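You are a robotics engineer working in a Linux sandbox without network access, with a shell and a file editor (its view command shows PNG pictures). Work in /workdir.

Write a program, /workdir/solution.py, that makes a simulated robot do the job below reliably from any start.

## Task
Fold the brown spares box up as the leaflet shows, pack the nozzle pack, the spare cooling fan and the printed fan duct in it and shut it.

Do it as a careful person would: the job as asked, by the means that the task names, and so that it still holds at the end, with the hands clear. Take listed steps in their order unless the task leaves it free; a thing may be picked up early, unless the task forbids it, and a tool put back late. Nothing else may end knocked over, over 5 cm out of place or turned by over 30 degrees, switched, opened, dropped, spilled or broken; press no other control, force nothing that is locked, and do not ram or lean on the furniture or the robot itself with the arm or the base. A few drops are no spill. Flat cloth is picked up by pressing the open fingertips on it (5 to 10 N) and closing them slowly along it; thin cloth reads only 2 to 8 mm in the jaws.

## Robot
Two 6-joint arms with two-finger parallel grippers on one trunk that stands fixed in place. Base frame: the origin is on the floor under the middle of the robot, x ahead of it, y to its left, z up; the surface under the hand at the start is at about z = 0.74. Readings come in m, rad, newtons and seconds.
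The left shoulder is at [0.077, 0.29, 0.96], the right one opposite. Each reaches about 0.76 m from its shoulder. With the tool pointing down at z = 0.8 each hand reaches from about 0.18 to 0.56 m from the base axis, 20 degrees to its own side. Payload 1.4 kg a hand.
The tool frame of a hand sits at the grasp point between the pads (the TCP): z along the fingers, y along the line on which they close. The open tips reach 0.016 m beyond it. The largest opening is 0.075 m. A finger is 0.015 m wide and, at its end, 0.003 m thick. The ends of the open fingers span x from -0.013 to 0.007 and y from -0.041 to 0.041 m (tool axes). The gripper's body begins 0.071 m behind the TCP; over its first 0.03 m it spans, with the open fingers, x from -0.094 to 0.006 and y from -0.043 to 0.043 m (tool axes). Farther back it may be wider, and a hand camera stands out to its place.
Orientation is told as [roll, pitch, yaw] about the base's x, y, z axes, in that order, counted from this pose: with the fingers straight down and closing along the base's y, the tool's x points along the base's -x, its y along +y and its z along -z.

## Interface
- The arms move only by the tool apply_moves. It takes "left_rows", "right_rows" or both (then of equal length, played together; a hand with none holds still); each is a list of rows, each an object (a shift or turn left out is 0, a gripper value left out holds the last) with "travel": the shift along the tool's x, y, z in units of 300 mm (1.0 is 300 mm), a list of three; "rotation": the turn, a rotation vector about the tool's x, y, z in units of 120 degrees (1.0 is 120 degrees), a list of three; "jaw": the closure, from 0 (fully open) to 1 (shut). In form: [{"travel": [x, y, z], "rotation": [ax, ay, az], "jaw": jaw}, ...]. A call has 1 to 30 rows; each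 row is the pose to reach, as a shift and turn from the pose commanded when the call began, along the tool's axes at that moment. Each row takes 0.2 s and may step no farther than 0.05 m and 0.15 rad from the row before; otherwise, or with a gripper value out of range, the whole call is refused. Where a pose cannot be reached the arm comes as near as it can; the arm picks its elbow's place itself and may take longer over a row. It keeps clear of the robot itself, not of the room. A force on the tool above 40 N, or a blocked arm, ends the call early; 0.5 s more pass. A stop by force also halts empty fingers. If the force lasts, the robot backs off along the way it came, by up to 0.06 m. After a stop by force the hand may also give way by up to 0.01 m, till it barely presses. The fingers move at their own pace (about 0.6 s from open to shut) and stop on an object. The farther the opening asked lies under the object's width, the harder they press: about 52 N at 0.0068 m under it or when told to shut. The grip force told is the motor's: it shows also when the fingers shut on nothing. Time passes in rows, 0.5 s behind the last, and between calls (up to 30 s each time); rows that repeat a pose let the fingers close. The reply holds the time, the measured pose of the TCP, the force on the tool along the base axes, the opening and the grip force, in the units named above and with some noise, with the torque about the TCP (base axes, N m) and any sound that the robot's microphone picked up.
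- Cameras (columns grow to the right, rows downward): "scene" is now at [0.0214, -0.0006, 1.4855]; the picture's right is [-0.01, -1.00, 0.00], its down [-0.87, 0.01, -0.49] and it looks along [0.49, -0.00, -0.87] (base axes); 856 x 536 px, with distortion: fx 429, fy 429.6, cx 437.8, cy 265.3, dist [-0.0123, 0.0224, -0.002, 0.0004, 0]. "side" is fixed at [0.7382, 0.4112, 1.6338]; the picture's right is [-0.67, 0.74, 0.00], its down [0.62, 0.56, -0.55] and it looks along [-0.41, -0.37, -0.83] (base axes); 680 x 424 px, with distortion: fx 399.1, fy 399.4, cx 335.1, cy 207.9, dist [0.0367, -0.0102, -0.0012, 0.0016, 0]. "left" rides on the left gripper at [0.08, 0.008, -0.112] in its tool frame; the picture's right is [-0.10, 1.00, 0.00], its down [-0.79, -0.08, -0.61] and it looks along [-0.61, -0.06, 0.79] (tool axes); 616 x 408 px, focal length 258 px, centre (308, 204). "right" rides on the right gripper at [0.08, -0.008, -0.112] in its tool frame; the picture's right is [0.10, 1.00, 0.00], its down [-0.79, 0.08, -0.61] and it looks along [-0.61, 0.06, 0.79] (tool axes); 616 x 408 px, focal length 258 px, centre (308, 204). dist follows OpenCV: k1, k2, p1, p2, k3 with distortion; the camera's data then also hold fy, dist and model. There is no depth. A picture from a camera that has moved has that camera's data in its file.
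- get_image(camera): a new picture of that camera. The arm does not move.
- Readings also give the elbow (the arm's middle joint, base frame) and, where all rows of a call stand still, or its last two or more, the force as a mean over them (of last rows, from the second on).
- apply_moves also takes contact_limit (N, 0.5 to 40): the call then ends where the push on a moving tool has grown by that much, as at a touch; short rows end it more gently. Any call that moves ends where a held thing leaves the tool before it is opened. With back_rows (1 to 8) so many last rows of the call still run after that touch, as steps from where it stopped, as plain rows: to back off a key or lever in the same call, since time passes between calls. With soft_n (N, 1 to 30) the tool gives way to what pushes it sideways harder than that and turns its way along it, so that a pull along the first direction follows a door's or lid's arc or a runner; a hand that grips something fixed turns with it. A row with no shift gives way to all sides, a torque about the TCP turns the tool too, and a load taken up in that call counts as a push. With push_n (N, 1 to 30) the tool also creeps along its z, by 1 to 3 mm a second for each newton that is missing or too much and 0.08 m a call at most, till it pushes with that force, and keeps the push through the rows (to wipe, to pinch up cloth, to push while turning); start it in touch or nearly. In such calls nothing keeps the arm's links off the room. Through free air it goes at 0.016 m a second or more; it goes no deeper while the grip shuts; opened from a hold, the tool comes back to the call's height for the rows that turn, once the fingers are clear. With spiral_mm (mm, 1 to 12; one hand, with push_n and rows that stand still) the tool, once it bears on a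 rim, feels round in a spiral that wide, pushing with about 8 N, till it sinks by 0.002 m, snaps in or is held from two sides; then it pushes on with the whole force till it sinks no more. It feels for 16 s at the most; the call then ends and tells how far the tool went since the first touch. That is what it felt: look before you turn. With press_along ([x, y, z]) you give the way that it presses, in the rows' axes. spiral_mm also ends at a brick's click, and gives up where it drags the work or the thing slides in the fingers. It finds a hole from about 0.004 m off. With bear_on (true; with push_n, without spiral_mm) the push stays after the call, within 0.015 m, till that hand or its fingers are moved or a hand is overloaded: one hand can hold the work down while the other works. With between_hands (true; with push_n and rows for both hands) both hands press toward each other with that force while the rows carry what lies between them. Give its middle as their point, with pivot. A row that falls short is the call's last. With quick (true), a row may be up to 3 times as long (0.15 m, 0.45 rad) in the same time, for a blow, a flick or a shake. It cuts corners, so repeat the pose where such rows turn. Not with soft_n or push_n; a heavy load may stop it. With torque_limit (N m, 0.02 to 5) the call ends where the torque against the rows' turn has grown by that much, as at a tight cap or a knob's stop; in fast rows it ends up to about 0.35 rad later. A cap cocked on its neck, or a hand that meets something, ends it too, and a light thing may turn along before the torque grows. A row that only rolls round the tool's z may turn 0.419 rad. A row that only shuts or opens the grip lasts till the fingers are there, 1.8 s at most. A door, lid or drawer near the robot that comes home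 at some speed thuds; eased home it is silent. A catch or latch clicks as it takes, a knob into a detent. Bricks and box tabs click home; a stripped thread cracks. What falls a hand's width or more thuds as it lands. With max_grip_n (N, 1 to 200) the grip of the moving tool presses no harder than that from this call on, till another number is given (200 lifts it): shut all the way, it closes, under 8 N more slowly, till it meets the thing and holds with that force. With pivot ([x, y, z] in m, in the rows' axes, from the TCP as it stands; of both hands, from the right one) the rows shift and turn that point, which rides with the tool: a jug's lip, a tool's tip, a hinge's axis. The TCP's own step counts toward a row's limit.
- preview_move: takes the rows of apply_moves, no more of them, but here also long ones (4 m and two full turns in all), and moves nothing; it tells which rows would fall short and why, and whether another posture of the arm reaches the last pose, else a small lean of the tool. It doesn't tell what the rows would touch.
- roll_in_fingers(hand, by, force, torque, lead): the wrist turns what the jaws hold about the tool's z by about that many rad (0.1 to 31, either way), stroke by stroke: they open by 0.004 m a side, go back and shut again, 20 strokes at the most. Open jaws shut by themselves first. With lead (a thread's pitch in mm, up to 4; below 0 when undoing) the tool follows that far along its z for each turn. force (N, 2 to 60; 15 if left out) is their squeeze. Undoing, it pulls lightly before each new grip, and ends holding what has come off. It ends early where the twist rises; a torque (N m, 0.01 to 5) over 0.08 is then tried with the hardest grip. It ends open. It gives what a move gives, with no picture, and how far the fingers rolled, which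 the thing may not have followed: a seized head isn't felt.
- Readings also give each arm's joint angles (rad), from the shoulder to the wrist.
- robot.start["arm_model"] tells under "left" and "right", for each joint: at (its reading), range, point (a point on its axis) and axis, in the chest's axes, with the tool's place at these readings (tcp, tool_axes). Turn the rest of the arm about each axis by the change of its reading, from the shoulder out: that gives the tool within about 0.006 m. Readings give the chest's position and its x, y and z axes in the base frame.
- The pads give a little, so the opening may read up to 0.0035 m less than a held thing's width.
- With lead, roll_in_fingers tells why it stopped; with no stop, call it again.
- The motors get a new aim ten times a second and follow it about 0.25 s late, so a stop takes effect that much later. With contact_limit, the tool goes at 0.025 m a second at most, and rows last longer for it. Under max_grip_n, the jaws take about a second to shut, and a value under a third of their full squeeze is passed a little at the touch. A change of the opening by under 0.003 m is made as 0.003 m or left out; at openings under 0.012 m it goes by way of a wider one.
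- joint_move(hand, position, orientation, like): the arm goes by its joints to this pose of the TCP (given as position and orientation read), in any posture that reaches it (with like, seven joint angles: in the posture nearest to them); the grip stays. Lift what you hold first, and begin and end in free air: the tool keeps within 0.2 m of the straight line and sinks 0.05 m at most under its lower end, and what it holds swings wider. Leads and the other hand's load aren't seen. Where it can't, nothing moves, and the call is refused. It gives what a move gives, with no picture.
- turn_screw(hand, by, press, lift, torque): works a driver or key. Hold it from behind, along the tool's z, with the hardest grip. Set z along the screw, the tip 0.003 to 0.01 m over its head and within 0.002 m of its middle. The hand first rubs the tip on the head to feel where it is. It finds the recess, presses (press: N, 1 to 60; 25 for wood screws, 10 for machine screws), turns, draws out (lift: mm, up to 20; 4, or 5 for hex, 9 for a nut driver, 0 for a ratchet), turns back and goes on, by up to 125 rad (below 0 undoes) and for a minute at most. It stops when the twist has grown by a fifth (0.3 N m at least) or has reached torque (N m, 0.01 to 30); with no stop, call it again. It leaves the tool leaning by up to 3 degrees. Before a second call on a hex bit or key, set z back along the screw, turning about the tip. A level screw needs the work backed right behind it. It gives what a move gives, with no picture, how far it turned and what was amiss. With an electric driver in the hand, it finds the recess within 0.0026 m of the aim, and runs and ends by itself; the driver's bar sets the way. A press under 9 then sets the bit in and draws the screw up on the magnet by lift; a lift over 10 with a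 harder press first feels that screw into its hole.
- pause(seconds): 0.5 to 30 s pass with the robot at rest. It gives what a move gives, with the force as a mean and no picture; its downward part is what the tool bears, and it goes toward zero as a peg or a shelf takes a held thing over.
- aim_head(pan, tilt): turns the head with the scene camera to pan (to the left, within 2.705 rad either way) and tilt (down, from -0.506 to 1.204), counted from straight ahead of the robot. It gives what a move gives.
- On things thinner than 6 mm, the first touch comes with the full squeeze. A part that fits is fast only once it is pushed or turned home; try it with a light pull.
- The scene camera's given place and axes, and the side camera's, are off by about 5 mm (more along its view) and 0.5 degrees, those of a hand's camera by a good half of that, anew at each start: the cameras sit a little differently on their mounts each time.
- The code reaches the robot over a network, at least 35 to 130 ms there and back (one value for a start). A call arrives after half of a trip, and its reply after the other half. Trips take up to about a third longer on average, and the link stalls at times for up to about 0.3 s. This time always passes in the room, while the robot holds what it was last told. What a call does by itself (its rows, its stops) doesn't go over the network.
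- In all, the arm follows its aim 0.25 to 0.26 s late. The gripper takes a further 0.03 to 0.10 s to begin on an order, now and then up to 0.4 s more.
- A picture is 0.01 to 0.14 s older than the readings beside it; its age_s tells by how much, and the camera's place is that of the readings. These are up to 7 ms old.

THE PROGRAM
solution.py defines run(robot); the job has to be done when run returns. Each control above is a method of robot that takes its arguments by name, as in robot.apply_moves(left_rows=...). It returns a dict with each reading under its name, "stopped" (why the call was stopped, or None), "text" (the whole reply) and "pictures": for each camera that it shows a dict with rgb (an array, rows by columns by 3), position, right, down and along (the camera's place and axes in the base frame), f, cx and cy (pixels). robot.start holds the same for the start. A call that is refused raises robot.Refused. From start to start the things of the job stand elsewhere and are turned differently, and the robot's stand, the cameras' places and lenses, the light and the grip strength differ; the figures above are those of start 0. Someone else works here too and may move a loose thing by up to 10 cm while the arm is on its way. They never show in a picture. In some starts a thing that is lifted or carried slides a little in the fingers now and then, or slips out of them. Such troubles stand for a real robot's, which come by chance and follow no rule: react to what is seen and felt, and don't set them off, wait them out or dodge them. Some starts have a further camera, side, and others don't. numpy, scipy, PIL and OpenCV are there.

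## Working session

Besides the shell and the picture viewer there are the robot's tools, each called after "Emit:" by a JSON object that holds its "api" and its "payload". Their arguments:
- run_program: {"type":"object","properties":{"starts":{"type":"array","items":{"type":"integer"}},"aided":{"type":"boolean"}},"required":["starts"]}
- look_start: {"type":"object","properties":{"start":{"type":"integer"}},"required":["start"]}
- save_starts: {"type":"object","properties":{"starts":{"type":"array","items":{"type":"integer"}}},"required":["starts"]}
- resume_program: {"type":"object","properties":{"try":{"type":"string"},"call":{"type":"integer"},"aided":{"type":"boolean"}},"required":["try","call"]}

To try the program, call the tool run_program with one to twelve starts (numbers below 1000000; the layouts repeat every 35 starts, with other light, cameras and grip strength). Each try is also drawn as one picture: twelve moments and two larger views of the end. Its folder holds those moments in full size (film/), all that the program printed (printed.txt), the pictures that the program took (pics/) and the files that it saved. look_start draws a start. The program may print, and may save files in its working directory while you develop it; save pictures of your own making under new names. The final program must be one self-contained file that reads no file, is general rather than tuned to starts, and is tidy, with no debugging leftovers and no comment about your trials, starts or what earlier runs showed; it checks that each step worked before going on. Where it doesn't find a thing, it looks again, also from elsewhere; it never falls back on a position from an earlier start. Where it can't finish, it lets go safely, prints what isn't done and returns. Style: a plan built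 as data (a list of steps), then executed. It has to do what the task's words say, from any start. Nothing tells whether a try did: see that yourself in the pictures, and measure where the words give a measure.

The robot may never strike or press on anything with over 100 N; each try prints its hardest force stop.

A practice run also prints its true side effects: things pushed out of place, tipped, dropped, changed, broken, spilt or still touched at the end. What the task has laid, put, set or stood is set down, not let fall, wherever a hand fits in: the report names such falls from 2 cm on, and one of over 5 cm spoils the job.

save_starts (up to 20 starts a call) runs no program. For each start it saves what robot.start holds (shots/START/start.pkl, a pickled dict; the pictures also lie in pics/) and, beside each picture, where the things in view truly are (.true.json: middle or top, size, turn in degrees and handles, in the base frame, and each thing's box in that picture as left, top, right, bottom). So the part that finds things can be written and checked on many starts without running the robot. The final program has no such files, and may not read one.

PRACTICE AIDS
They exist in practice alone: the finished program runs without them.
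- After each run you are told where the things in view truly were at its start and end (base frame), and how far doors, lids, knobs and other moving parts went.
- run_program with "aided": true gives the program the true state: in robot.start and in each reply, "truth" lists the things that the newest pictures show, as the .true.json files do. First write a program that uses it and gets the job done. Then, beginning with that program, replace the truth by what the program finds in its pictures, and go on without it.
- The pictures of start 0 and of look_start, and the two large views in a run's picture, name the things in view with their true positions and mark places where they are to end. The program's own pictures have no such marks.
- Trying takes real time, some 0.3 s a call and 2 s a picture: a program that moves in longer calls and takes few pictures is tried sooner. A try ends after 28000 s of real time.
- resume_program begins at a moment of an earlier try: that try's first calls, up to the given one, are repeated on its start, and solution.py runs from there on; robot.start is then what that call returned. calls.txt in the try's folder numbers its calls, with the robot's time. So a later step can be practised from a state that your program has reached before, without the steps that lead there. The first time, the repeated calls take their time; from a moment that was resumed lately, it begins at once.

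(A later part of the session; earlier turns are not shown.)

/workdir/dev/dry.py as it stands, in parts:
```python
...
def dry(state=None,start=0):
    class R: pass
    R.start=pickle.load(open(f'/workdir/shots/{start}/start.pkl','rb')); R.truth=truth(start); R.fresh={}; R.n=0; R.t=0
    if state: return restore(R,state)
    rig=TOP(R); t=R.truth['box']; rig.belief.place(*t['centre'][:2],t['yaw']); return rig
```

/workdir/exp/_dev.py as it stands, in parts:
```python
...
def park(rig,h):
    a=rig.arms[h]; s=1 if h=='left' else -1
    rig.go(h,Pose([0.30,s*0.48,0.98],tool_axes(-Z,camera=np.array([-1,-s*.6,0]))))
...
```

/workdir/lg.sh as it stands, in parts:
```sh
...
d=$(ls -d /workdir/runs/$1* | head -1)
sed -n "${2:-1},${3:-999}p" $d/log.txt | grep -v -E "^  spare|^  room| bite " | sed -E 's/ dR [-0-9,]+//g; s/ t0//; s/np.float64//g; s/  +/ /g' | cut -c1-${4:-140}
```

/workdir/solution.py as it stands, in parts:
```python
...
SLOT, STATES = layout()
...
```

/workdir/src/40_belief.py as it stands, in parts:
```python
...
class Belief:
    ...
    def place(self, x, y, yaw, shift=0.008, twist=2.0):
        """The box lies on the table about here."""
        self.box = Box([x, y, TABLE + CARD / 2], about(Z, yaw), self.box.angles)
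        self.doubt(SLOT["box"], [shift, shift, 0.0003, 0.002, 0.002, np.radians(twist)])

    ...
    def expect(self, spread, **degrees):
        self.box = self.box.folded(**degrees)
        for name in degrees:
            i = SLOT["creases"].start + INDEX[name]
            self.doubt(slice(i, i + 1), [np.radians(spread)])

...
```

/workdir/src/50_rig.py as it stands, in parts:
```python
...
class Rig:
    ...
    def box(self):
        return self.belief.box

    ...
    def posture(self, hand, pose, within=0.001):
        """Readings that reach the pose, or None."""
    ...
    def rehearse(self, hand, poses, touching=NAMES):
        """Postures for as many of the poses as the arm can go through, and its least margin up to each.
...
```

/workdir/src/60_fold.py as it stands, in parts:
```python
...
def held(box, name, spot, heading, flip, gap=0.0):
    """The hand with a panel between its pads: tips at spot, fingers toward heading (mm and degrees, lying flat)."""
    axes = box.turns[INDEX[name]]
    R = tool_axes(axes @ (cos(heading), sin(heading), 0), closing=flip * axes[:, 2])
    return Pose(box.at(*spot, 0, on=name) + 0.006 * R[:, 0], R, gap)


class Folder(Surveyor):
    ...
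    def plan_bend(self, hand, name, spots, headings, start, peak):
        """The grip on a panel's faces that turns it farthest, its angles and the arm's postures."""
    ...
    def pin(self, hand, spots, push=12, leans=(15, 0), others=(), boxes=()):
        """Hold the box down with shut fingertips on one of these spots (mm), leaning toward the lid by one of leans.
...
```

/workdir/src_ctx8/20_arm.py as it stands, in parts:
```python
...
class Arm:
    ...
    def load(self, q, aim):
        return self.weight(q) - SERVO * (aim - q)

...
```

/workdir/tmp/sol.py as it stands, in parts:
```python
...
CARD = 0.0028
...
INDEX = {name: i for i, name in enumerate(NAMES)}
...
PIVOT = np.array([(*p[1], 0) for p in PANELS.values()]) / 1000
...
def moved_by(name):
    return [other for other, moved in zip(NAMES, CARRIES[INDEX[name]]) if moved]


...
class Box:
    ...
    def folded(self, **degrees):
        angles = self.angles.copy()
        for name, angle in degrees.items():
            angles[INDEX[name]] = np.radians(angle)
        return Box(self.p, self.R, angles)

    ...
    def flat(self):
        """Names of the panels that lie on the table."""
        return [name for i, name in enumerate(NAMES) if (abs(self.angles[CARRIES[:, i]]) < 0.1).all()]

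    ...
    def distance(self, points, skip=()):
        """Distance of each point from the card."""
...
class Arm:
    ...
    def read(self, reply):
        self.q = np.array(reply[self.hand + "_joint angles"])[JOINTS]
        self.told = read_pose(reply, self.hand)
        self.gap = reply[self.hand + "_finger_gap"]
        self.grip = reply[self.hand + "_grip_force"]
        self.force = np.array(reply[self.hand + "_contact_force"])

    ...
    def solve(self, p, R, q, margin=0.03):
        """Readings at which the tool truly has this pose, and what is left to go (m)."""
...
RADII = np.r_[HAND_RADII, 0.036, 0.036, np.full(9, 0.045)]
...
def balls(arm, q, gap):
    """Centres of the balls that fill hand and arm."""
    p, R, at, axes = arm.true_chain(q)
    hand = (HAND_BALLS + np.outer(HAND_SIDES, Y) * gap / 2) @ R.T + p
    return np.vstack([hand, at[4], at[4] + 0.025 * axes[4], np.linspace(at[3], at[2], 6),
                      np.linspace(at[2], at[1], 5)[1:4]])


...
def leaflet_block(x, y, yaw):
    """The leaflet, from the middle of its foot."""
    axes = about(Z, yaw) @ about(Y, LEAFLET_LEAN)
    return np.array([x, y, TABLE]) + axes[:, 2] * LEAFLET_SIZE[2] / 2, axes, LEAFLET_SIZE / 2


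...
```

View /workdir/tmp/a.png

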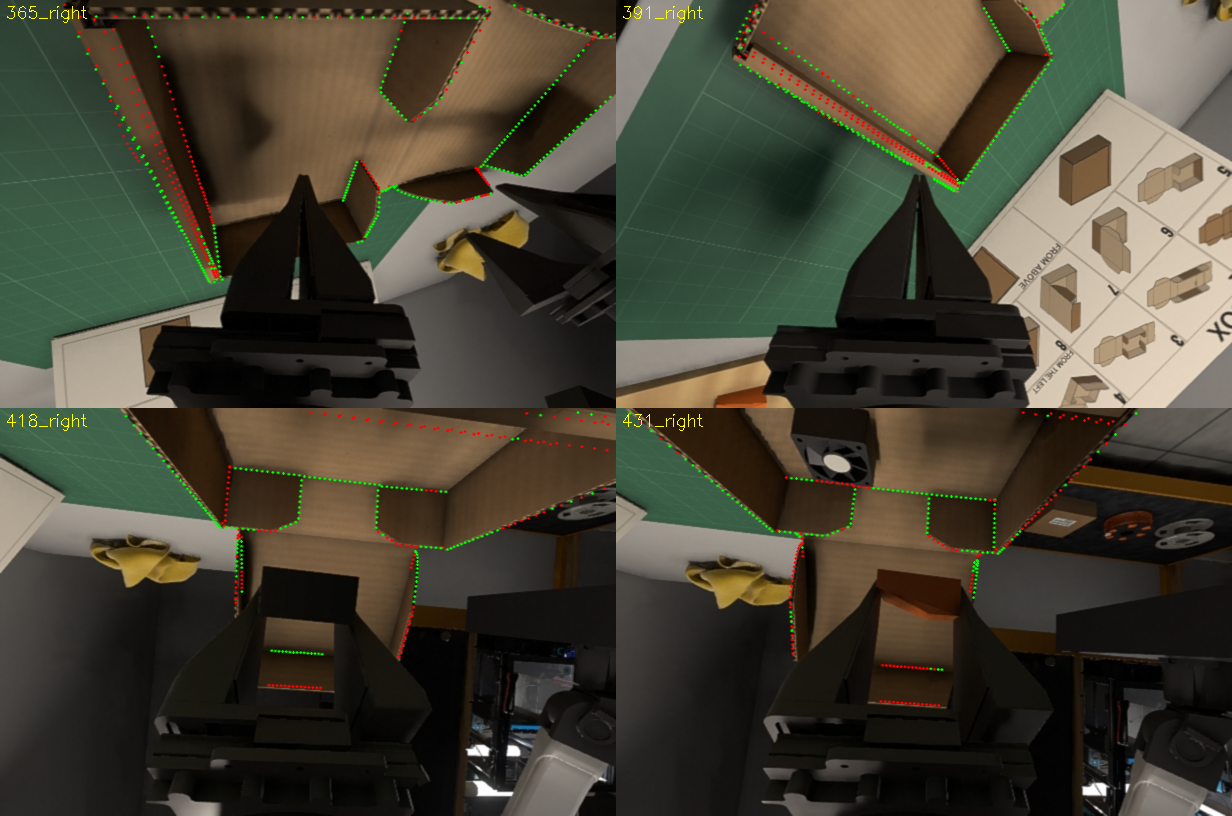

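```bash
cd /workdir && cat > tmp/t.py <<'EOF'
import sys,pickle,numpy as np; sys.path.insert(0,'/workdir')
import solution as s
np.set_printoptions(precision=1,suppress=True,linewidth=150)
for r,ms in (('069_start19',(0,2,13,16,17,21,25)),('069_start12',(0,2,13,16,17,26))):
  for m in ms:
    d=pickle.load(open(f'runs/{r}/mark_{m}.pkl','rb'))
    o=f'{r} {m:2d}'
    for h in s.HANDS:
        e=d['arms'][h]['errors']; sl=s.SLOT[h,'mount']
        o+=f" {h[0]} mount {e['mount']*1e3} sd {np.sqrt(np.diag(d['P'])[sl][:3])*1e3}"
    print(o, 'zero',np.degrees(e['zero']))
EOF
python3 tmp/t.py; sed -n 17,146p src/20_arm.py
```

```text
069_start19  0 l mount [ 3.3  0.4  0.5  1.2  1.2 -2.1] sd [0.7 0.9 0.6] r mount [ 2.6  2.6  0.1 -3.9  0.5  2.5] sd [0.7 0.9 0.6] zero [0. 0. 0. 0. 0. 0.]
069_start19  2 l mount [ 2.8  0.8  0.1  3.8  5.8 -1.3] sd [0.3 0.5 0.4] r mount [ 2.6  2.6  0.1 -3.9  0.5  2.5] sd [0.7 0.9 0.6] zero [0. 0. 0. 0. 0. 0.]
069_start19 13 l mount [ 3.2  0.6  0.1  1.4  2.6 -3. ] sd [0.3 0.4 0.4] r mount [ 2.6  2.6  0.1 -3.9  0.5  2.5] sd [0.7 0.9 0.7] zero [0. 0. 0. 0. 0. 0.]
069_start19 16 l mount [ 3.2  0.6  0.   1.6  2.7 -2.9] sd [0.3 0.4 0.4] r mount [ 4.6  3.1  0.3 -2.  -9.1  2.7] sd [0.4 0.6 0.5] zero [ 0.6  6.9 -3.7  3.7  1.5 -2.2]
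069_start19 17 l mount [ 3.3  0.7  0.2  1.3  2.5 -3.9] sd [0.4 0.5 0.5] r mount [  5.    2.8   0.5  -4.6 -11.7   1.2] sd [0.5 0.6 0.6] zero [ 1.   6.6 -4.   4.1  1.6 -2. ]
069_start19 21 l mount [ 3.1  0.5  0.3  0.8  2.3 -4.3] sd [0.3 0.5 0.5] r mount [  4.9   3.1   0.4  -3.4 -10.8   1.6] sd [0.5 0.6 0.6] zero [ 1.1  6.4 -3.9  4.1  1.3 -2.1]
069_start19 25 l mount [ 3.2  0.6  0.4  0.7  2.2 -4.5] sd [0.4 0.6 0.5] r mount [ 4.4  3.2  0.2 -2.5 -7.8  1.9] sd [0.5 0.6 0.6] zero [ 0.9  6.8 -4.2  4.   1.5 -2.2]
069_start12  0 l mount [ 0.4 -0.3  3.8  2.4  0.6 -2.6] sd [0.7 0.8 0.6] r mount [ 3.6 -1.8 -2.5  0.7  0.2  0.7] sd [0.7 0.9 0.7] zero [0. 0. 0. 0. 0. 0.]
069_start12  2 l mount [ 0.1  0.2  3.6  5.2  3.7 -1.4] sd [0.3 0.5 0.4] r mount [ 3.6 -1.8 -2.5  0.7  0.2  0.7] sd [0.7 0.9 0.7] zero [0. 0. 0. 0. 0. 0.]
069_start12 13 l mount [-0.2  0.1  3.5  4.4  4.4 -1.3] sd [0.2 0.3 0.3] r mount [ 3.6 -1.8 -2.5  0.7  0.2  0.7] sd [0.7 0.9 0.7] zero [0. 0. 0. 0. 0. 0.]
069_start12 16 l mount [-0.2  0.1  3.5  4.4  4.5 -1. ] sd [0.2 0.3 0.3] r mount [ 2.7 -3.  -3.  -7.2  7.3 -2. ] sd [0.4 0.5 0.5] zero [ 0.6 -0.4  0.1 -0.5  2.3  0.4]
069_start12 17 l mount [-1.3  0.4  3.7  3.9  3.5 -2.3] sd [0.5 0.6 0.6] r mount [ 3.  -3.1 -2.9 -7.5  5.4 -2.2] sd [0.6 0.7 0.7] zero [ 0.4 -0.4  0.1 -0.3  2.4  0.4]
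069_start12 26 l mount [-0.7  0.   3.   2.7  2.4 -2.8] sd [0.3 0.5 0.5] r mount [ 3.7 -1.5 -2.9 -5.2  3.5 -2.8] sd [0.5 0.6 0.6] zero [ 0.5 -0.4  0.1 -0.2  2.2  0.7]
FRICTION = np.array([0.0032, 0.0062, 0.0055, 0.004, 0.0038, 0.0038])    # rad by which a joint trails
BACKLASH = np.array([0.003, 0, 0, 0, 0.001, 0.0005])


class Arm:
    """Kinematics of one arm, as read and as it truly is."""

    def __init__(self, hand, start):
        model, chest = start["arm_model"][hand], np.array(start["chest position"], float)
        self.hand = hand
        self.rest = np.array(model["at"])[JOINTS]
        self.limits = np.array(model["range"])[JOINTS].T
        self.points = np.array(model["point"])[JOINTS] + chest
        self.axes = unit(np.array(model["axis"])[JOINTS])
        self.tcp, self.tool = np.array(model["tcp"]) + chest, squared_up(model["tool_axes"])
        self.skews = np.array([skew(a) for a in self.axes])
        self.errors = {name: np.zeros(6) for name in ERRORS}
        p, R = read_pose(start, hand)
        camera = Camera(start["pictures"][hand])
        self.eye, self.eye_axes = R.T @ (camera.p - p), R.T @ camera.R
        self.read(start)
        self.aim_here()
        self.adrift = False          # a stop leaves the commanded pose known only roughly

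    def read(self, reply):
        self.q = np.array(reply[self.hand + "_joint angles"])[JOINTS]
        self.told = read_pose(reply, self.hand)
        self.gap = reply[self.hand + "_finger_gap"]
        self.grip = reply[self.hand + "_grip_force"]
        self.force = np.array(reply[self.hand + "_contact_force"])

    def aim_here(self):
        self.wanted, self.lead = self.q.copy(), np.zeros(6)
        self.aim, self.aim_pose = self.q.copy(), self.told

    def rows(self, path):
        """Rows that take the joints along the path, each aimed ahead by what its friction holds back."""
        (origin, axes), rows, self.aims = self.aim_pose, [], []
        for q, gap in path:
            self.lead = np.clip(self.lead + 2.5 * (q - self.wanted), -FRICTION, FRICTION)
            self.wanted, self.aim = q, np.clip(q + self.lead, self.limits[0] + 0.005, self.limits[1] - 0.005)
            p, R = self.aim_pose = self.chain(self.aim)[:2]
            self.aims.append((self.wanted, self.aim, self.aim_pose))
            rows.append({"travel": (axes.T @ (p - origin) / 0.3).tolist(),
                         "rotation": (rotvec(axes.T @ R) / np.radians(120)).tolist(),
                         "jaw": float(np.clip(1 - gap / OPEN, 0, 1))})
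        return rows

    def facing(self, bearing):
        """An easy posture with the arm turned this way (rad)."""
        here = np.arctan2(*np.cross(self.axes[1], Z)[1::-1])
        first = self.rest[0] + (bearing - here) * np.sign(self.axes[0, 2])
        return np.array([first, 0.4, 1.4, 1.3, 1.57, 0.0])

    def chain(self, q):
        """TCP, tool axes, joint points and joint axes by the model alone."""
        d = (q - self.rest)[:, None, None]
        steps = np.eye(3) + np.sin(d) * self.skews + (1 - np.cos(d)) * self.skews @ self.skews
        R, t, points, axes = np.eye(3), np.zeros(3), np.empty((6, 3)), np.empty((6, 3))
        for i in range(6):
            points[i], axes[i] = R @ self.points[i] + t, R @ self.axes[i]
            R = R @ steps[i]
            t = points[i] - R @ self.points[i]
        return R @ self.tcp + t, R @ self.tool, points, axes

    @staticmethod
    def jacobian(point, points, axes):
        r = point - points
        sweep = axes[:, [1, 2, 0]] * r[:, [2, 0, 1]] - axes[:, [2, 0, 1]] * r[:, [1, 2, 0]]
        return np.vstack([sweep.T, axes.T])

    def weight(self, q):
        """Torque of the arm's own weight on each joint."""
        _, R, at, axes = self.chain(q)
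        places = np.array([at[0], (at[1] + at[2]) / 2, (at[2] + at[3]) / 2, (at[3] + at[4]) / 2, at[5],
                           at[5] + 0.04 * R[:, 2]])
        weights = 9.81 * np.array([0, 1.47, 0.98, 0.47, 0.4, 0.6])
        borne = np.cumsum(weights[::-1])[::-1, None]
        lever = np.cumsum((places * weights[:, None])[::-1], 0)[::-1] - borne * at
        return axes[:, 1] * lever[:, 0] - axes[:, 0] * lever[:, 1]

    def load(self, q, aim):
        return self.weight(q) - SERVO * (aim - q)

    def slip(self, q, aim):
        """How far the links stand from their motors."""
        e = self.errors
        slack = BACKLASH * np.tanh((aim - q) / 0.002)
        return e["zero"] + e["play"] + (USUAL_FLEX + e["flex"]) * self.load(q, aim) - slack

    def true_chain(self, q, aim=None):
        p, R, points, axes = self.chain(q + self.slip(q, q if aim is None else aim))
        foot, tilt = self.points[0], turn(self.errors["foot"][3:])
        shift = foot + self.errors["foot"][:3]
        return tilt @ (p - foot) + shift, tilt @ R, (points - foot) @ tilt.T + shift, axes @ tilt.T

    def pose(self):
        return self.true_chain(self.q, self.aim)[:2]

    def solve(self, p, R, q, margin=0.03):
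        """Readings at which the tool truly has this pose, and what is left to go (m)."""
        foot, tilt = self.points[0], turn(self.errors["foot"][3:])
        p, R = tilt.T @ (p - foot - self.errors["foot"][:3]) + foot, tilt.T @ R
        for _ in range(2):
            slip, last = self.slip(q, q), np.inf
            for _ in range(30):
                here, axes_here, points, axes = self.chain(q + slip)
                error = np.r_[p - here, 0.2 * rotvec(R @ axes_here.T)]
                left = norm(error)
                if left < 5e-5 or abs(last - left) < 1e-5:
                    break
                J = self.jacobian(here, points, axes) * np.array([1, 1, 1, 0.2, 0.2, 0.2])[:, None]
                step = np.linalg.solve(J.T @ J + 5e-5 * np.eye(6), J.T @ error)
                step *= min(1, 0.4 / abs(step).max())
                q, last = np.clip(q + step, self.limits[0] + margin, self.limits[1] - margin), left
            if left > 0.01:
                break
        return q, left

    def straining(self, q, point, force, torque):
        """How far beyond q to aim so that the tool exerts this force at point, and this torque."""
        _, _, points, axes = self.true_chain(q)
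        return self.jacobian(point, points, axes).T @ np.r_[force, torque] * (1 / SERVO + USUAL_FLEX)

    def stiffness(self, point):
        """Force per shift at a point of the tool."""
        J = self.jacobian(point, *self.true_chain(self.q)[2:])[:3]
        return np.linalg.inv(J * (1 / SERVO + USUAL_FLEX) @ J.T)
```

```bash
cd /workdir && d=runs/069_start19; awk '/^-- 13/,/^-- 17/' $d/log.txt | grep -E "look|mend|off " | sed -E 's/ dR [-0-9,]+//g; s/ t0//; s/  +/ /g' | cut -c1-130 | tail -16; python3 dev/mont.py $d/ov/22[0246]_right.png -c 2 -s 1
```

```text
 look 193 l 181/260 1,-2,-0 [25/26] 
 look 195 l 295/374 -1,-0,-1 [24/25] 
200 off l:-15,-60,86 e -0,-5,-1 F -0,-0,-0 g71/0 | box 3,1,1 y-0 inner=93 front=32
 look 201 l 184/253 -0,-2,-0 [23/32] 
 look 203 l 304/369 1,-1,0 [31/35] 
208 off l:-15,-48,86 e 0,-1,-1 F -1,-1,-3 g70/0 | box 3,-3,1 y-0 front=52 fearR=91
 look 209 l 218/325 -2,-1,-1 [21/32] 
 look 211 l 224/335 -0,-1,0 [4/9] 
 look 216 l 260/339 2,-1,1 [9/9] 
216 off l:-96,8,71 e -1,2,-1 F 1,-1,-1 g30/0 | box -1,-3,1 y-0 
 look 220 r 336/389 4,-11,-1 [13/13] 
 look 222 r 301/391 -14,-8,-0 [6/7] inner=93/109
 look 224 r 189/397 8,-5,1 [4/53] 
 look 226 r 273/505 0,-4,-0 [2/58] 
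 mend fearL 91>120 share 0.74 gain 51.0
 look 228 r 203/347 1,-8,-5 [9/64] fearL=120/91
```

View /workdir/tmp/a.png

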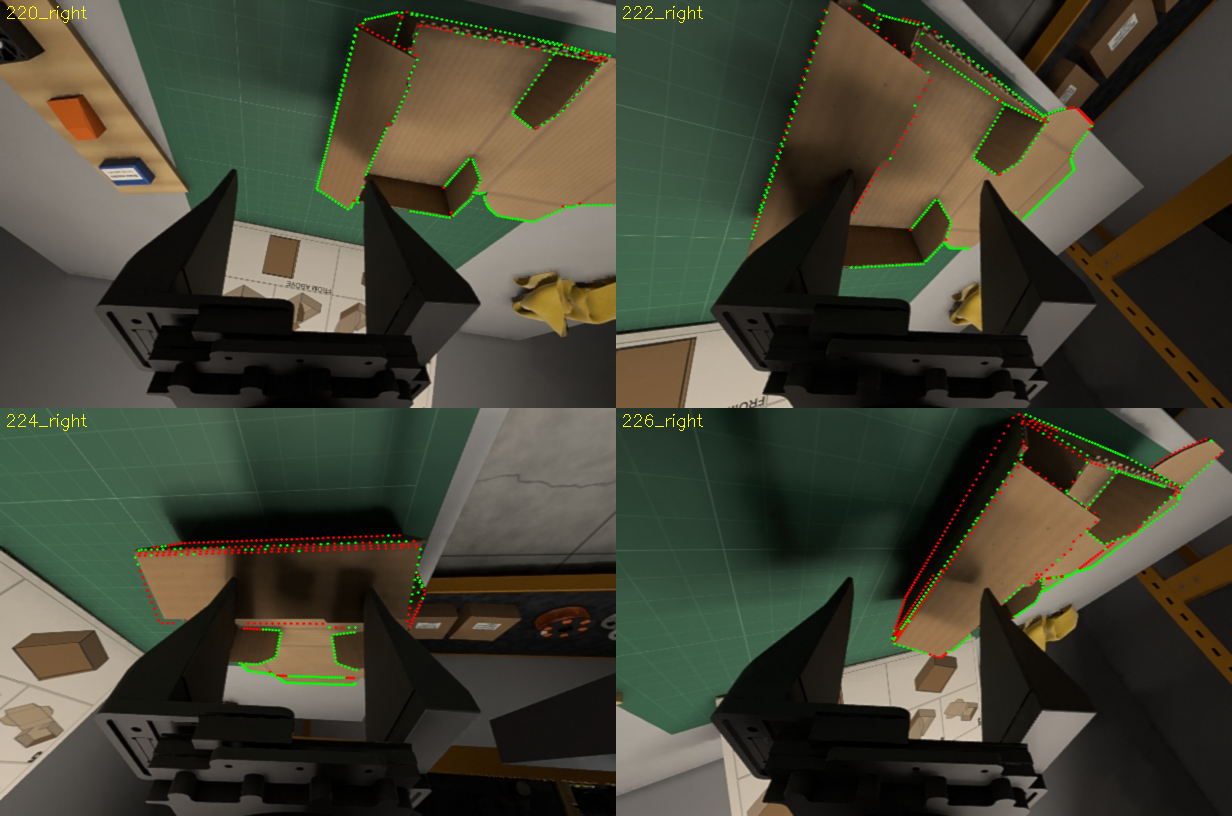

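```bash
cd /workdir && cat tmp/g1.py | head -50; cat > tmp/g3.py <<'EOF'
exec(open('tmp/g1.py').read().split("if __name__")[0])
LAY=pickle.load(open('tmp/layouts.pkl','rb'))
L=[]; sol.log=lambda *a:L.append(a)
for x,y in eval(sys.argv[1]):
    rig=dry(start=0); rig.table_edge=x-0.11
    rig.room.blocks.update(leaflet=leaflet_block(x+0.27,0.2,0)); rig.park()
    rig.belief.place(x,y,0); rig.belief.expect(1,sideL=83,sideR=83,inner=50)
    for name in ("fearL", "fearR", "bearR", "bearL"):
        sx, sy = np.sign(PIVOT[INDEX[name], :2])
        headings = [90 + 90 * sx + pitch for pitch in (0, 15, -15, 30, -30)]
        grip,angles,postures=rig.plan_bend('left',name,[(sx*117,sy*106)],headings,0,155)
        o=f'{x} {y} {name} {grip[1:]} {angles[-1]:.0f} '
        for spots in ([(-sx*60,-92,1.4)],[(0,-92,1.4)],[(-sx*60,-45,1.4)],[(-sx*50,0,1.4)]):
            L.clear()
            try: rig.pin('right',spots,10,(-20,-35,-50),postures[::3])
            except Setback as e: pass
            l=[a for a in L if 'pin' in a[0]][0]; o+=f' | {l[1][1:]} {l[2]:.2f}'; rig.park('right')
        print(o,flush=True); rig.belief.expect(1,**{name:90})
EOF
time python3 tmp/g3.py "[(.40,.21),(.46,.21),(.40,.17),(.46,.17)]"
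```

```text
import sys; sys.path.insert(0,'dev')
from dry import *
import io,contextlib,re
def _gauge(s,hand,name,low,high): s.belief.expect(1,**{name:high}); return high
Rig.gauge=_gauge
def fake_spare(s,name,*a): s.room.blocks[name]=block_round(SPARES[name],*s.spares[name]); return True
Surveyor.find_spare=fake_spare; Rig.picture=lambda s,n:None
def setup(x,y,yaw):
    rig=dry(start=0); rig.belief.place(x,y,yaw); rig.table_edge=x-.135
    rig.room.blocks.update(leaflet=leaflet_block(x+.2,.2,0),board=block_round(BOARD,np.array([.5,-.2,TABLE]),0)); rig.park(); return rig
if __name__=='__main__':
  for x,y,yaw in eval(sys.argv[1]):
    rig=setup(x,y,yaw); o=f'{x} {y} {yaw}:'; t=time.time(); buf=io.StringIO()
    for k,(label,act,*args) in enumerate(PLAN):
        if k<4 or act in (Job.lay_box,Job.pack): continue
        try:
            with contextlib.redirect_stdout(buf): act(rig,*args)
        except Setback as e:
            o+=f' [{k} {str(e)[4:]}]'
            rig.belief.expect(1,**{4:dict(sideL=88),5:dict(sideR=88),6:dict(inner=52),7:dict(fearL=90),8:dict(fearR=90),9:dict(bearR=90),10:dict(bearL=90),11:dict(inner=93),12:dict(front=53),16:dict(front=90,top=90,inner=90),17:dict(flap=55),18:dict(wingL=95),19:dict(wingR=95),20:dict(back=31),21:dict(back=47,lid=20)}.get(k,{}))
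            for h in HANDS:
                q=rig.posture(h,Pose((0.3,.48*(1 if h=='left' else -1),.98),DOWN)); rig.swing(h,[q],.075)
    L=buf.getvalue().splitlines()
    o+=f" pinches {sum('pinch' in l for l in L)} bends {sum('bend' in l for l in L)} "+' '.join(l.split()[0]+'='+l.split()[-1][:4] for l in L if l.split()[0] in ('pin','staple','press','back','sweep'))
    print(o,f'{time.time()-t:.0f}s',flush=True)
0.4 0.21 fearL (np.float64(0.0), 1) 155  | (45, -35, -15) -0.36 | (0, -35, 0) -0.41 | (135, -50, 0) -0.77 | (0, -20, 0) -1.00
0.4 0.21 fearR (np.float64(180.0), 1) 155  | (0, -35, -30) 0.22 | (0, -35, -30) -0.24 | (0, -20, 0) -1.00 | (0, -20, -30) -0.10
0.4 0.21 bearR (np.float64(180.0), -1) 155  | (0, -20, 0) 0.60 | (0, -20, 0) 0.60 | (0, -20, 0) -1.00 | (45, -20, -30) 0.14
0.4 0.21 bearL (np.float64(0.0), -1) 155  | (0, -20, -15) 0.55 | (0, -20, 0) 0.60 | (0, -20, 0) -1.00 | (45, -20, -30) -0.14
0.46 0.21 fearL (np.float64(0.0), 1) 155  | (45, -35, -15) -0.39 | (0, -35, 0) -0.41 | (135, -50, 0) -0.82 | (0, -20, 0) -1.00
0.46 0.21 fearR (np.float64(195.0), 1) 0  | (0, -20, -15) 0.55 | (135, -35, 0) 0.46 | (0, -20, 0) -1.00 | (0, -35, -15) 0.27
0.46 0.21 bearR (np.float64(180.0), -1) 155  | (0, -20, 0) 0.60 | (0, -20, -15) 0.55 | (0, -20, 0) -1.00 | (45, -20, -30) 0.14
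0.46 0.21 bearL (np.float64(0.0), -1) 155  | (0, -20, -30) 0.50 | (0, -20, -15) 0.55 | (0, -20, 0) -1.00 | (45, -20, -30) -0.08
0.4 0.17 fearL (np.float64(0.0), 1) 155  | (45, -35, -15) -0.39 | (0, -35, 0) -0.41 | (135, -20, -15) -0.78 | (0, -20, 0) -1.00
0.4 0.17 fearR (np.float64(180.0), 1) 155  | (0, -35, -30) 0.22 | (0, -35, -30) -0.25 | (0, -20, 0) -1.00 | (0, -20, -30) -0.10
0.4 0.17 bearR (np.float64(180.0), -1) 155  | (0, -20, 0) 0.60 | (0, -20, 0) 0.60 | (0, -20, 0) -1.00 | (45, -20, -30) 0.14
0.4 0.17 bearL (np.float64(0.0), -1) 155  | (0, -20, -15) 0.55 | (0, -20, 0) 0.60 | (0, -20, 0) -1.00 | (45, -20, -15) -0.07
0.46 0.17 fearL (np.float64(0.0), 1) 155  | (45, -35, -15) -0.43 | (0, -35, 0) -0.41 | (135, -50, 0) -0.85 | (0, -20, 0) -1.00Traceback (most recent call last):
  File "/workdir/tmp/g3.py", line 11, in <module>
    grip,angles,postures=rig.plan_bend('left',name,[(sx*117,sy*106)],headings,0,155)
                         ~~~~~~~~~~~~~^^^^^^^^^^^^^^^^^^^^^^^^^^^^^^^^^^^^^^^^^^^^^^
  File "/workdir/tmp/sol.py", line 1516, in plan_bend
    raise Setback(f"the {hand} arm does not reach the {name}")
sol.Setback: the left arm does not reach the fearR

real	0m20.173s
user	0m19.621s
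sys	0m0.105s
```

```bash
cd /workdir && cat > tmp/g3.py <<'EOF'
exec(open('tmp/g1.py').read().split("if __name__")[0])
L=[]; sol.log=lambda *a:L.append(a)
for x,y in eval(sys.argv[1]):
    rig=dry(start=0); rig.table_edge=x-0.11
    rig.room.blocks.update(leaflet=leaflet_block(x+0.27,0.2,0)); rig.park()
    rig.belief.place(x,y,0); rig.belief.expect(1,sideL=83,sideR=83,inner=50)
    for name in ("fearL", "fearR"):
      sx, sy = np.sign(PIVOT[INDEX[name], :2])
      for pitch in (0,12,-12,24,-24):
       for flip in (1,-1):
        angles=np.linspace(0,155,20)
        poses=[held(rig.box.folded(**{name:a}),name,(sx*117,sy*106),90+90*sx+pitch,flip,CARD) for a in angles]
        postures,margins=rig.rehearse('left',poses,moved_by(name))
        if len(postures)<12: continue
        o=f'{x} {y} {name} {pitch} {flip} {angles[len(postures)-1]:.0f} m{margins[-1]:.2f}'
        for spots in ([(-sx*60,-92,1.4)],[(-sx*76,-100,1.4)]):
            L.clear()
            try: rig.pin('right',spots,10,(-20,-35,-50),postures[::3])
            except Setback as e: pass
            l=[a for a in L if 'pin' in a[0]][0]; o+=f' | {l[1][1:]} {l[2]:.2f}'; rig.park('right')
        print(o,flush=True)
      rig.belief.expect(1,**{name:90})
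EOF
time python3 tmp/g3.py "[(.40,.21),(.455,.21),(.455,.25)]"
```

```text
0.4 0.21 fearL 0 1 155 m0.16 | (45, -35, -15) -0.36 | (135, -35, 0) -0.72
0.4 0.21 fearL 12 1 155 m0.20 | (135, -20, -15) -0.67 | (135, -35, 0) -0.88
0.4 0.21 fearL -12 1 155 m0.12 | (45, -35, -15) 0.27 | (135, -35, 0) -0.14
0.4 0.21 fearL 24 1 155 m0.21 | (0, -20, 0) -1.00 | (0, -20, 0) -1.00
0.4 0.21 fearL -24 1 155 m0.07 | (45, -20, -15) 0.36 | (135, -35, 0) 0.11
0.4 0.21 fearR 0 1 155 m0.10 | (0, -35, -30) 0.27 | (135, -35, 0) 0.38
0.4 0.21 fearR -12 1 155 m0.08 | (135, -35, 0) -0.07 | (135, -35, 0) 0.11
0.455 0.21 fearL 0 1 155 m0.16 | (45, -35, -15) -0.39 | (135, -35, 0) -0.71
0.455 0.21 fearL 12 1 155 m0.20 | (135, -35, 0) -0.69 | (135, -35, 0) -0.86
0.455 0.21 fearL -12 1 155 m0.12 | (45, -35, -15) 0.25 | (135, -35, 0) -0.14
0.455 0.21 fearL 24 1 155 m0.18 | (0, -20, 0) -1.00 | (0, -20, 0) -1.00
0.455 0.21 fearL -24 1 155 m0.07 | (45, -20, -30) 0.31 | (135, -35, 0) 0.11
0.455 0.25 fearL 0 1 155 m0.16 | (45, -35, -15) -0.32 | (0, -20, 0) -1.00
0.455 0.25 fearL 12 1 155 m0.20 | (0, -20, -30) -0.79 | (0, -20, 0) -1.00
0.455 0.25 fearL -12 1 155 m0.12 | (45, -35, -15) 0.28 | (0, -20, 0) -1.00
0.455 0.25 fearL 24 1 155 m0.21 | (0, -20, 0) -1.00 | (0, -20, 0) -1.00
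0.455 0.25 fearL -24 1 155 m0.07 | (45, -20, -30) 0.31 | (0, -20, 0) -1.00
real	0m12.543s
user	0m11.946s
sys	0m0.151s
```

```bash
cd /workdir && awk '/^-- 8 /,/^-- 12/' runs/069_start19/log.txt | grep -E "bend|bent" | sed -E 's/ dR [-0-9,]+//g; s/ t0//; s/  +/ /g' | cut -c1-130; cat > tmp/g4.py <<'EOF'
exec(open('tmp/g1.py').read().split("if __name__")[0])
for x,y in eval(sys.argv[1]):
    rig=dry(start=0); rig.table_edge=x-0.11; rig.park()
    rig.belief.place(x,y,0); rig.belief.expect(1,sideL=83,sideR=83,inner=50,fearL=90)
    name='fearR'; sx=1; sy=-1; arm=rig.arms['left']
    for pitch in (0,12,-12):
       for flip in (1,-1):
        o=f'{x} {y} {pitch} {flip}: '
        q=None
        for a in np.linspace(0,155,6):
            p=held(rig.box.folded(**{name:a}),name,(sx*117,sy*106),90+90*sx+pitch,flip,CARD)
            if q is None: q=rig.posture('left',p,1)
            q,short=arm.solve(p.p,p.R,q); lim=np.minimum(q-arm.limits[0],arm.limits[1]-q)
            o+=f' [{short*1e3:.0f} j{lim.argmin()+1}={lim.min():.2f} e{q[2]:.2f} b{(rig.box.distance(balls(arm,q,CARD),moved_by(name)+rig.box.flat())-RADII).min()*1e3:.0f}]'
        print(o)
EOF
python3 tmp/g4.py "[(.455,.21),(.42,.21)]"
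```

```text
 bend fearL -117,-106,0,1 [ -2. 155.]
142 bent l:-74,-37,28 e -1,-2,-3 F -2,0,8 g2/60 | box -4,-1,1 y2 fearL=153 sideL=88
 bend fearR 117,-106,180,1 [ -8. 155.]
152 bent l:65,-25,25 e -3,-1,-6 F -2,-1,11 g2/37 | box -1,-2,-0 y-2 fearR=153 sideR=89
 bend bearR 117,106,180,-1 [-21. 155.]
162 bent l:65,27,25 e -2,3,-6 F -6,1,10 g2/60 | box -2,-4,1 y0 bearR=153
 bend bearL -117,106,0,-1 [ -1. 155.]
173 bent l:-73,34,28 e 0,-1,-3 F 3,-1,8 g2/60 | box -3,-4,1 y-1 bearL=154 sideL=88
0.455 0.21 0 1:  [28 j4=0.09 e0.47 b13] [8 j4=0.03 e0.16 b14] [7 j4=0.03 e0.16 b8] [7 j4=0.03 e0.16 b2] [7 j4=0.03 e0.16 b-3] [7 j4=0.03 e0.16 b-3]
0.455 0.21 0 -1:  [25 j3=0.03 e0.06 b27] [51 j3=0.03 e0.06 b3] [276 j2=0.03 e0.06 b-31] [305 j2=0.03 e0.06 b-33] [366 j2=0.03 e0.06 b-32] [440 j2=0.03 e0.06 b-31]
0.455 0.21 12 1:  [0 j4=0.21 e0.59 b8] [46 j4=0.13 e0.46 b7] [63 j4=0.17 e0.46 b1] [73 j4=0.17 e0.46 b-2] [73 j4=0.17 e0.46 b-2] [61 j4=0.17 e0.46 b-3]
0.455 0.21 12 -1:  [13 j4=0.03 e0.07 b24] [39 j4=0.03 e0.31 b23] [57 j6=0.03 e0.62 b20] [172 j6=0.03 e0.84 b44] [284 j6=0.03 e1.07 b59] [397 j6=0.03 e1.30 b65]
0.455 0.21 -12 1:  [49 j6=0.12 e0.51 b22] [0 j4=0.08 e0.41 b24] [0 j4=0.42 e0.90 b23] [0 j4=0.56 e1.06 b23] [0 j4=0.55 e1.06 b17] [0 j4=0.40 e0.88 b5]
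0.455 0.21 -12 -1:  [41 j3=0.03 e0.06 b19] [267 j2=0.03 e0.06 b-38] [269 j2=0.03 e0.06 b-40] [297 j2=0.03 e0.06 b-42] [359 j2=0.03 e0.06 b-42] [439 j2=0.03 e0.06 b-32]
0.42 0.21 0 1:  [0 j6=0.17 e0.86 b16] [0 j4=0.28 e0.87 b16] [0 j4=0.28 e0.88 b16] [0 j4=0.29 e0.88 b15] [0 j4=0.29 e0.88 b10] [0 j4=0.28 e0.88 b2]
0.42 0.21 0 -1:  [27 j4=0.03 e0.33 b28] [0 j4=0.34 e0.99 b28] [37 j6=0.03 e1.33 b28] [159 j6=0.03 e1.55 b47] [283 j6=0.03 e1.68 b62] [406 j6=0.03 e1.76 b69]
0.42 0.21 12 1:  [0 j6=0.23 e1.05 b8] [0 j4=0.17 e0.72 b7] [64 j4=0.03 e0.54 b10] [78 j4=0.12 e0.54 b-4] [77 j4=0.12 e0.54 b-3] [41 j3=0.03 e0.06 b16]
0.42 0.21 12 -1:  [0 j4=0.30 e0.75 b24] [0 j4=0.26 e0.92 b23] [53 j6=0.03 e1.05 b24] [167 j6=0.03 e1.18 b44] [280 j6=0.03 e1.34 b57] [393 j6=0.03 e1.52 b63]
0.42 0.21 -12 1:  [2 j4=0.03 e0.53 b23] [0 j4=0.34 e0.96 b24] [0 j4=0.57 e1.21 b23] [0 j4=0.69 e1.34 b23] [0 j4=0.69 e1.34 b17] [0 j4=0.56 e1.21 b5]
0.42 0.21 -12 -1:  [28 j4=0.03 e0.08 b24] [254 j2=0.03 e0.06 b-39] [262 j2=0.03 e0.06 b-34] [290 j2=0.03 e0.06 b-36] [352 j2=0.03 e0.06 b-44] [432 j2=0.03 e0.06 b-34]
```

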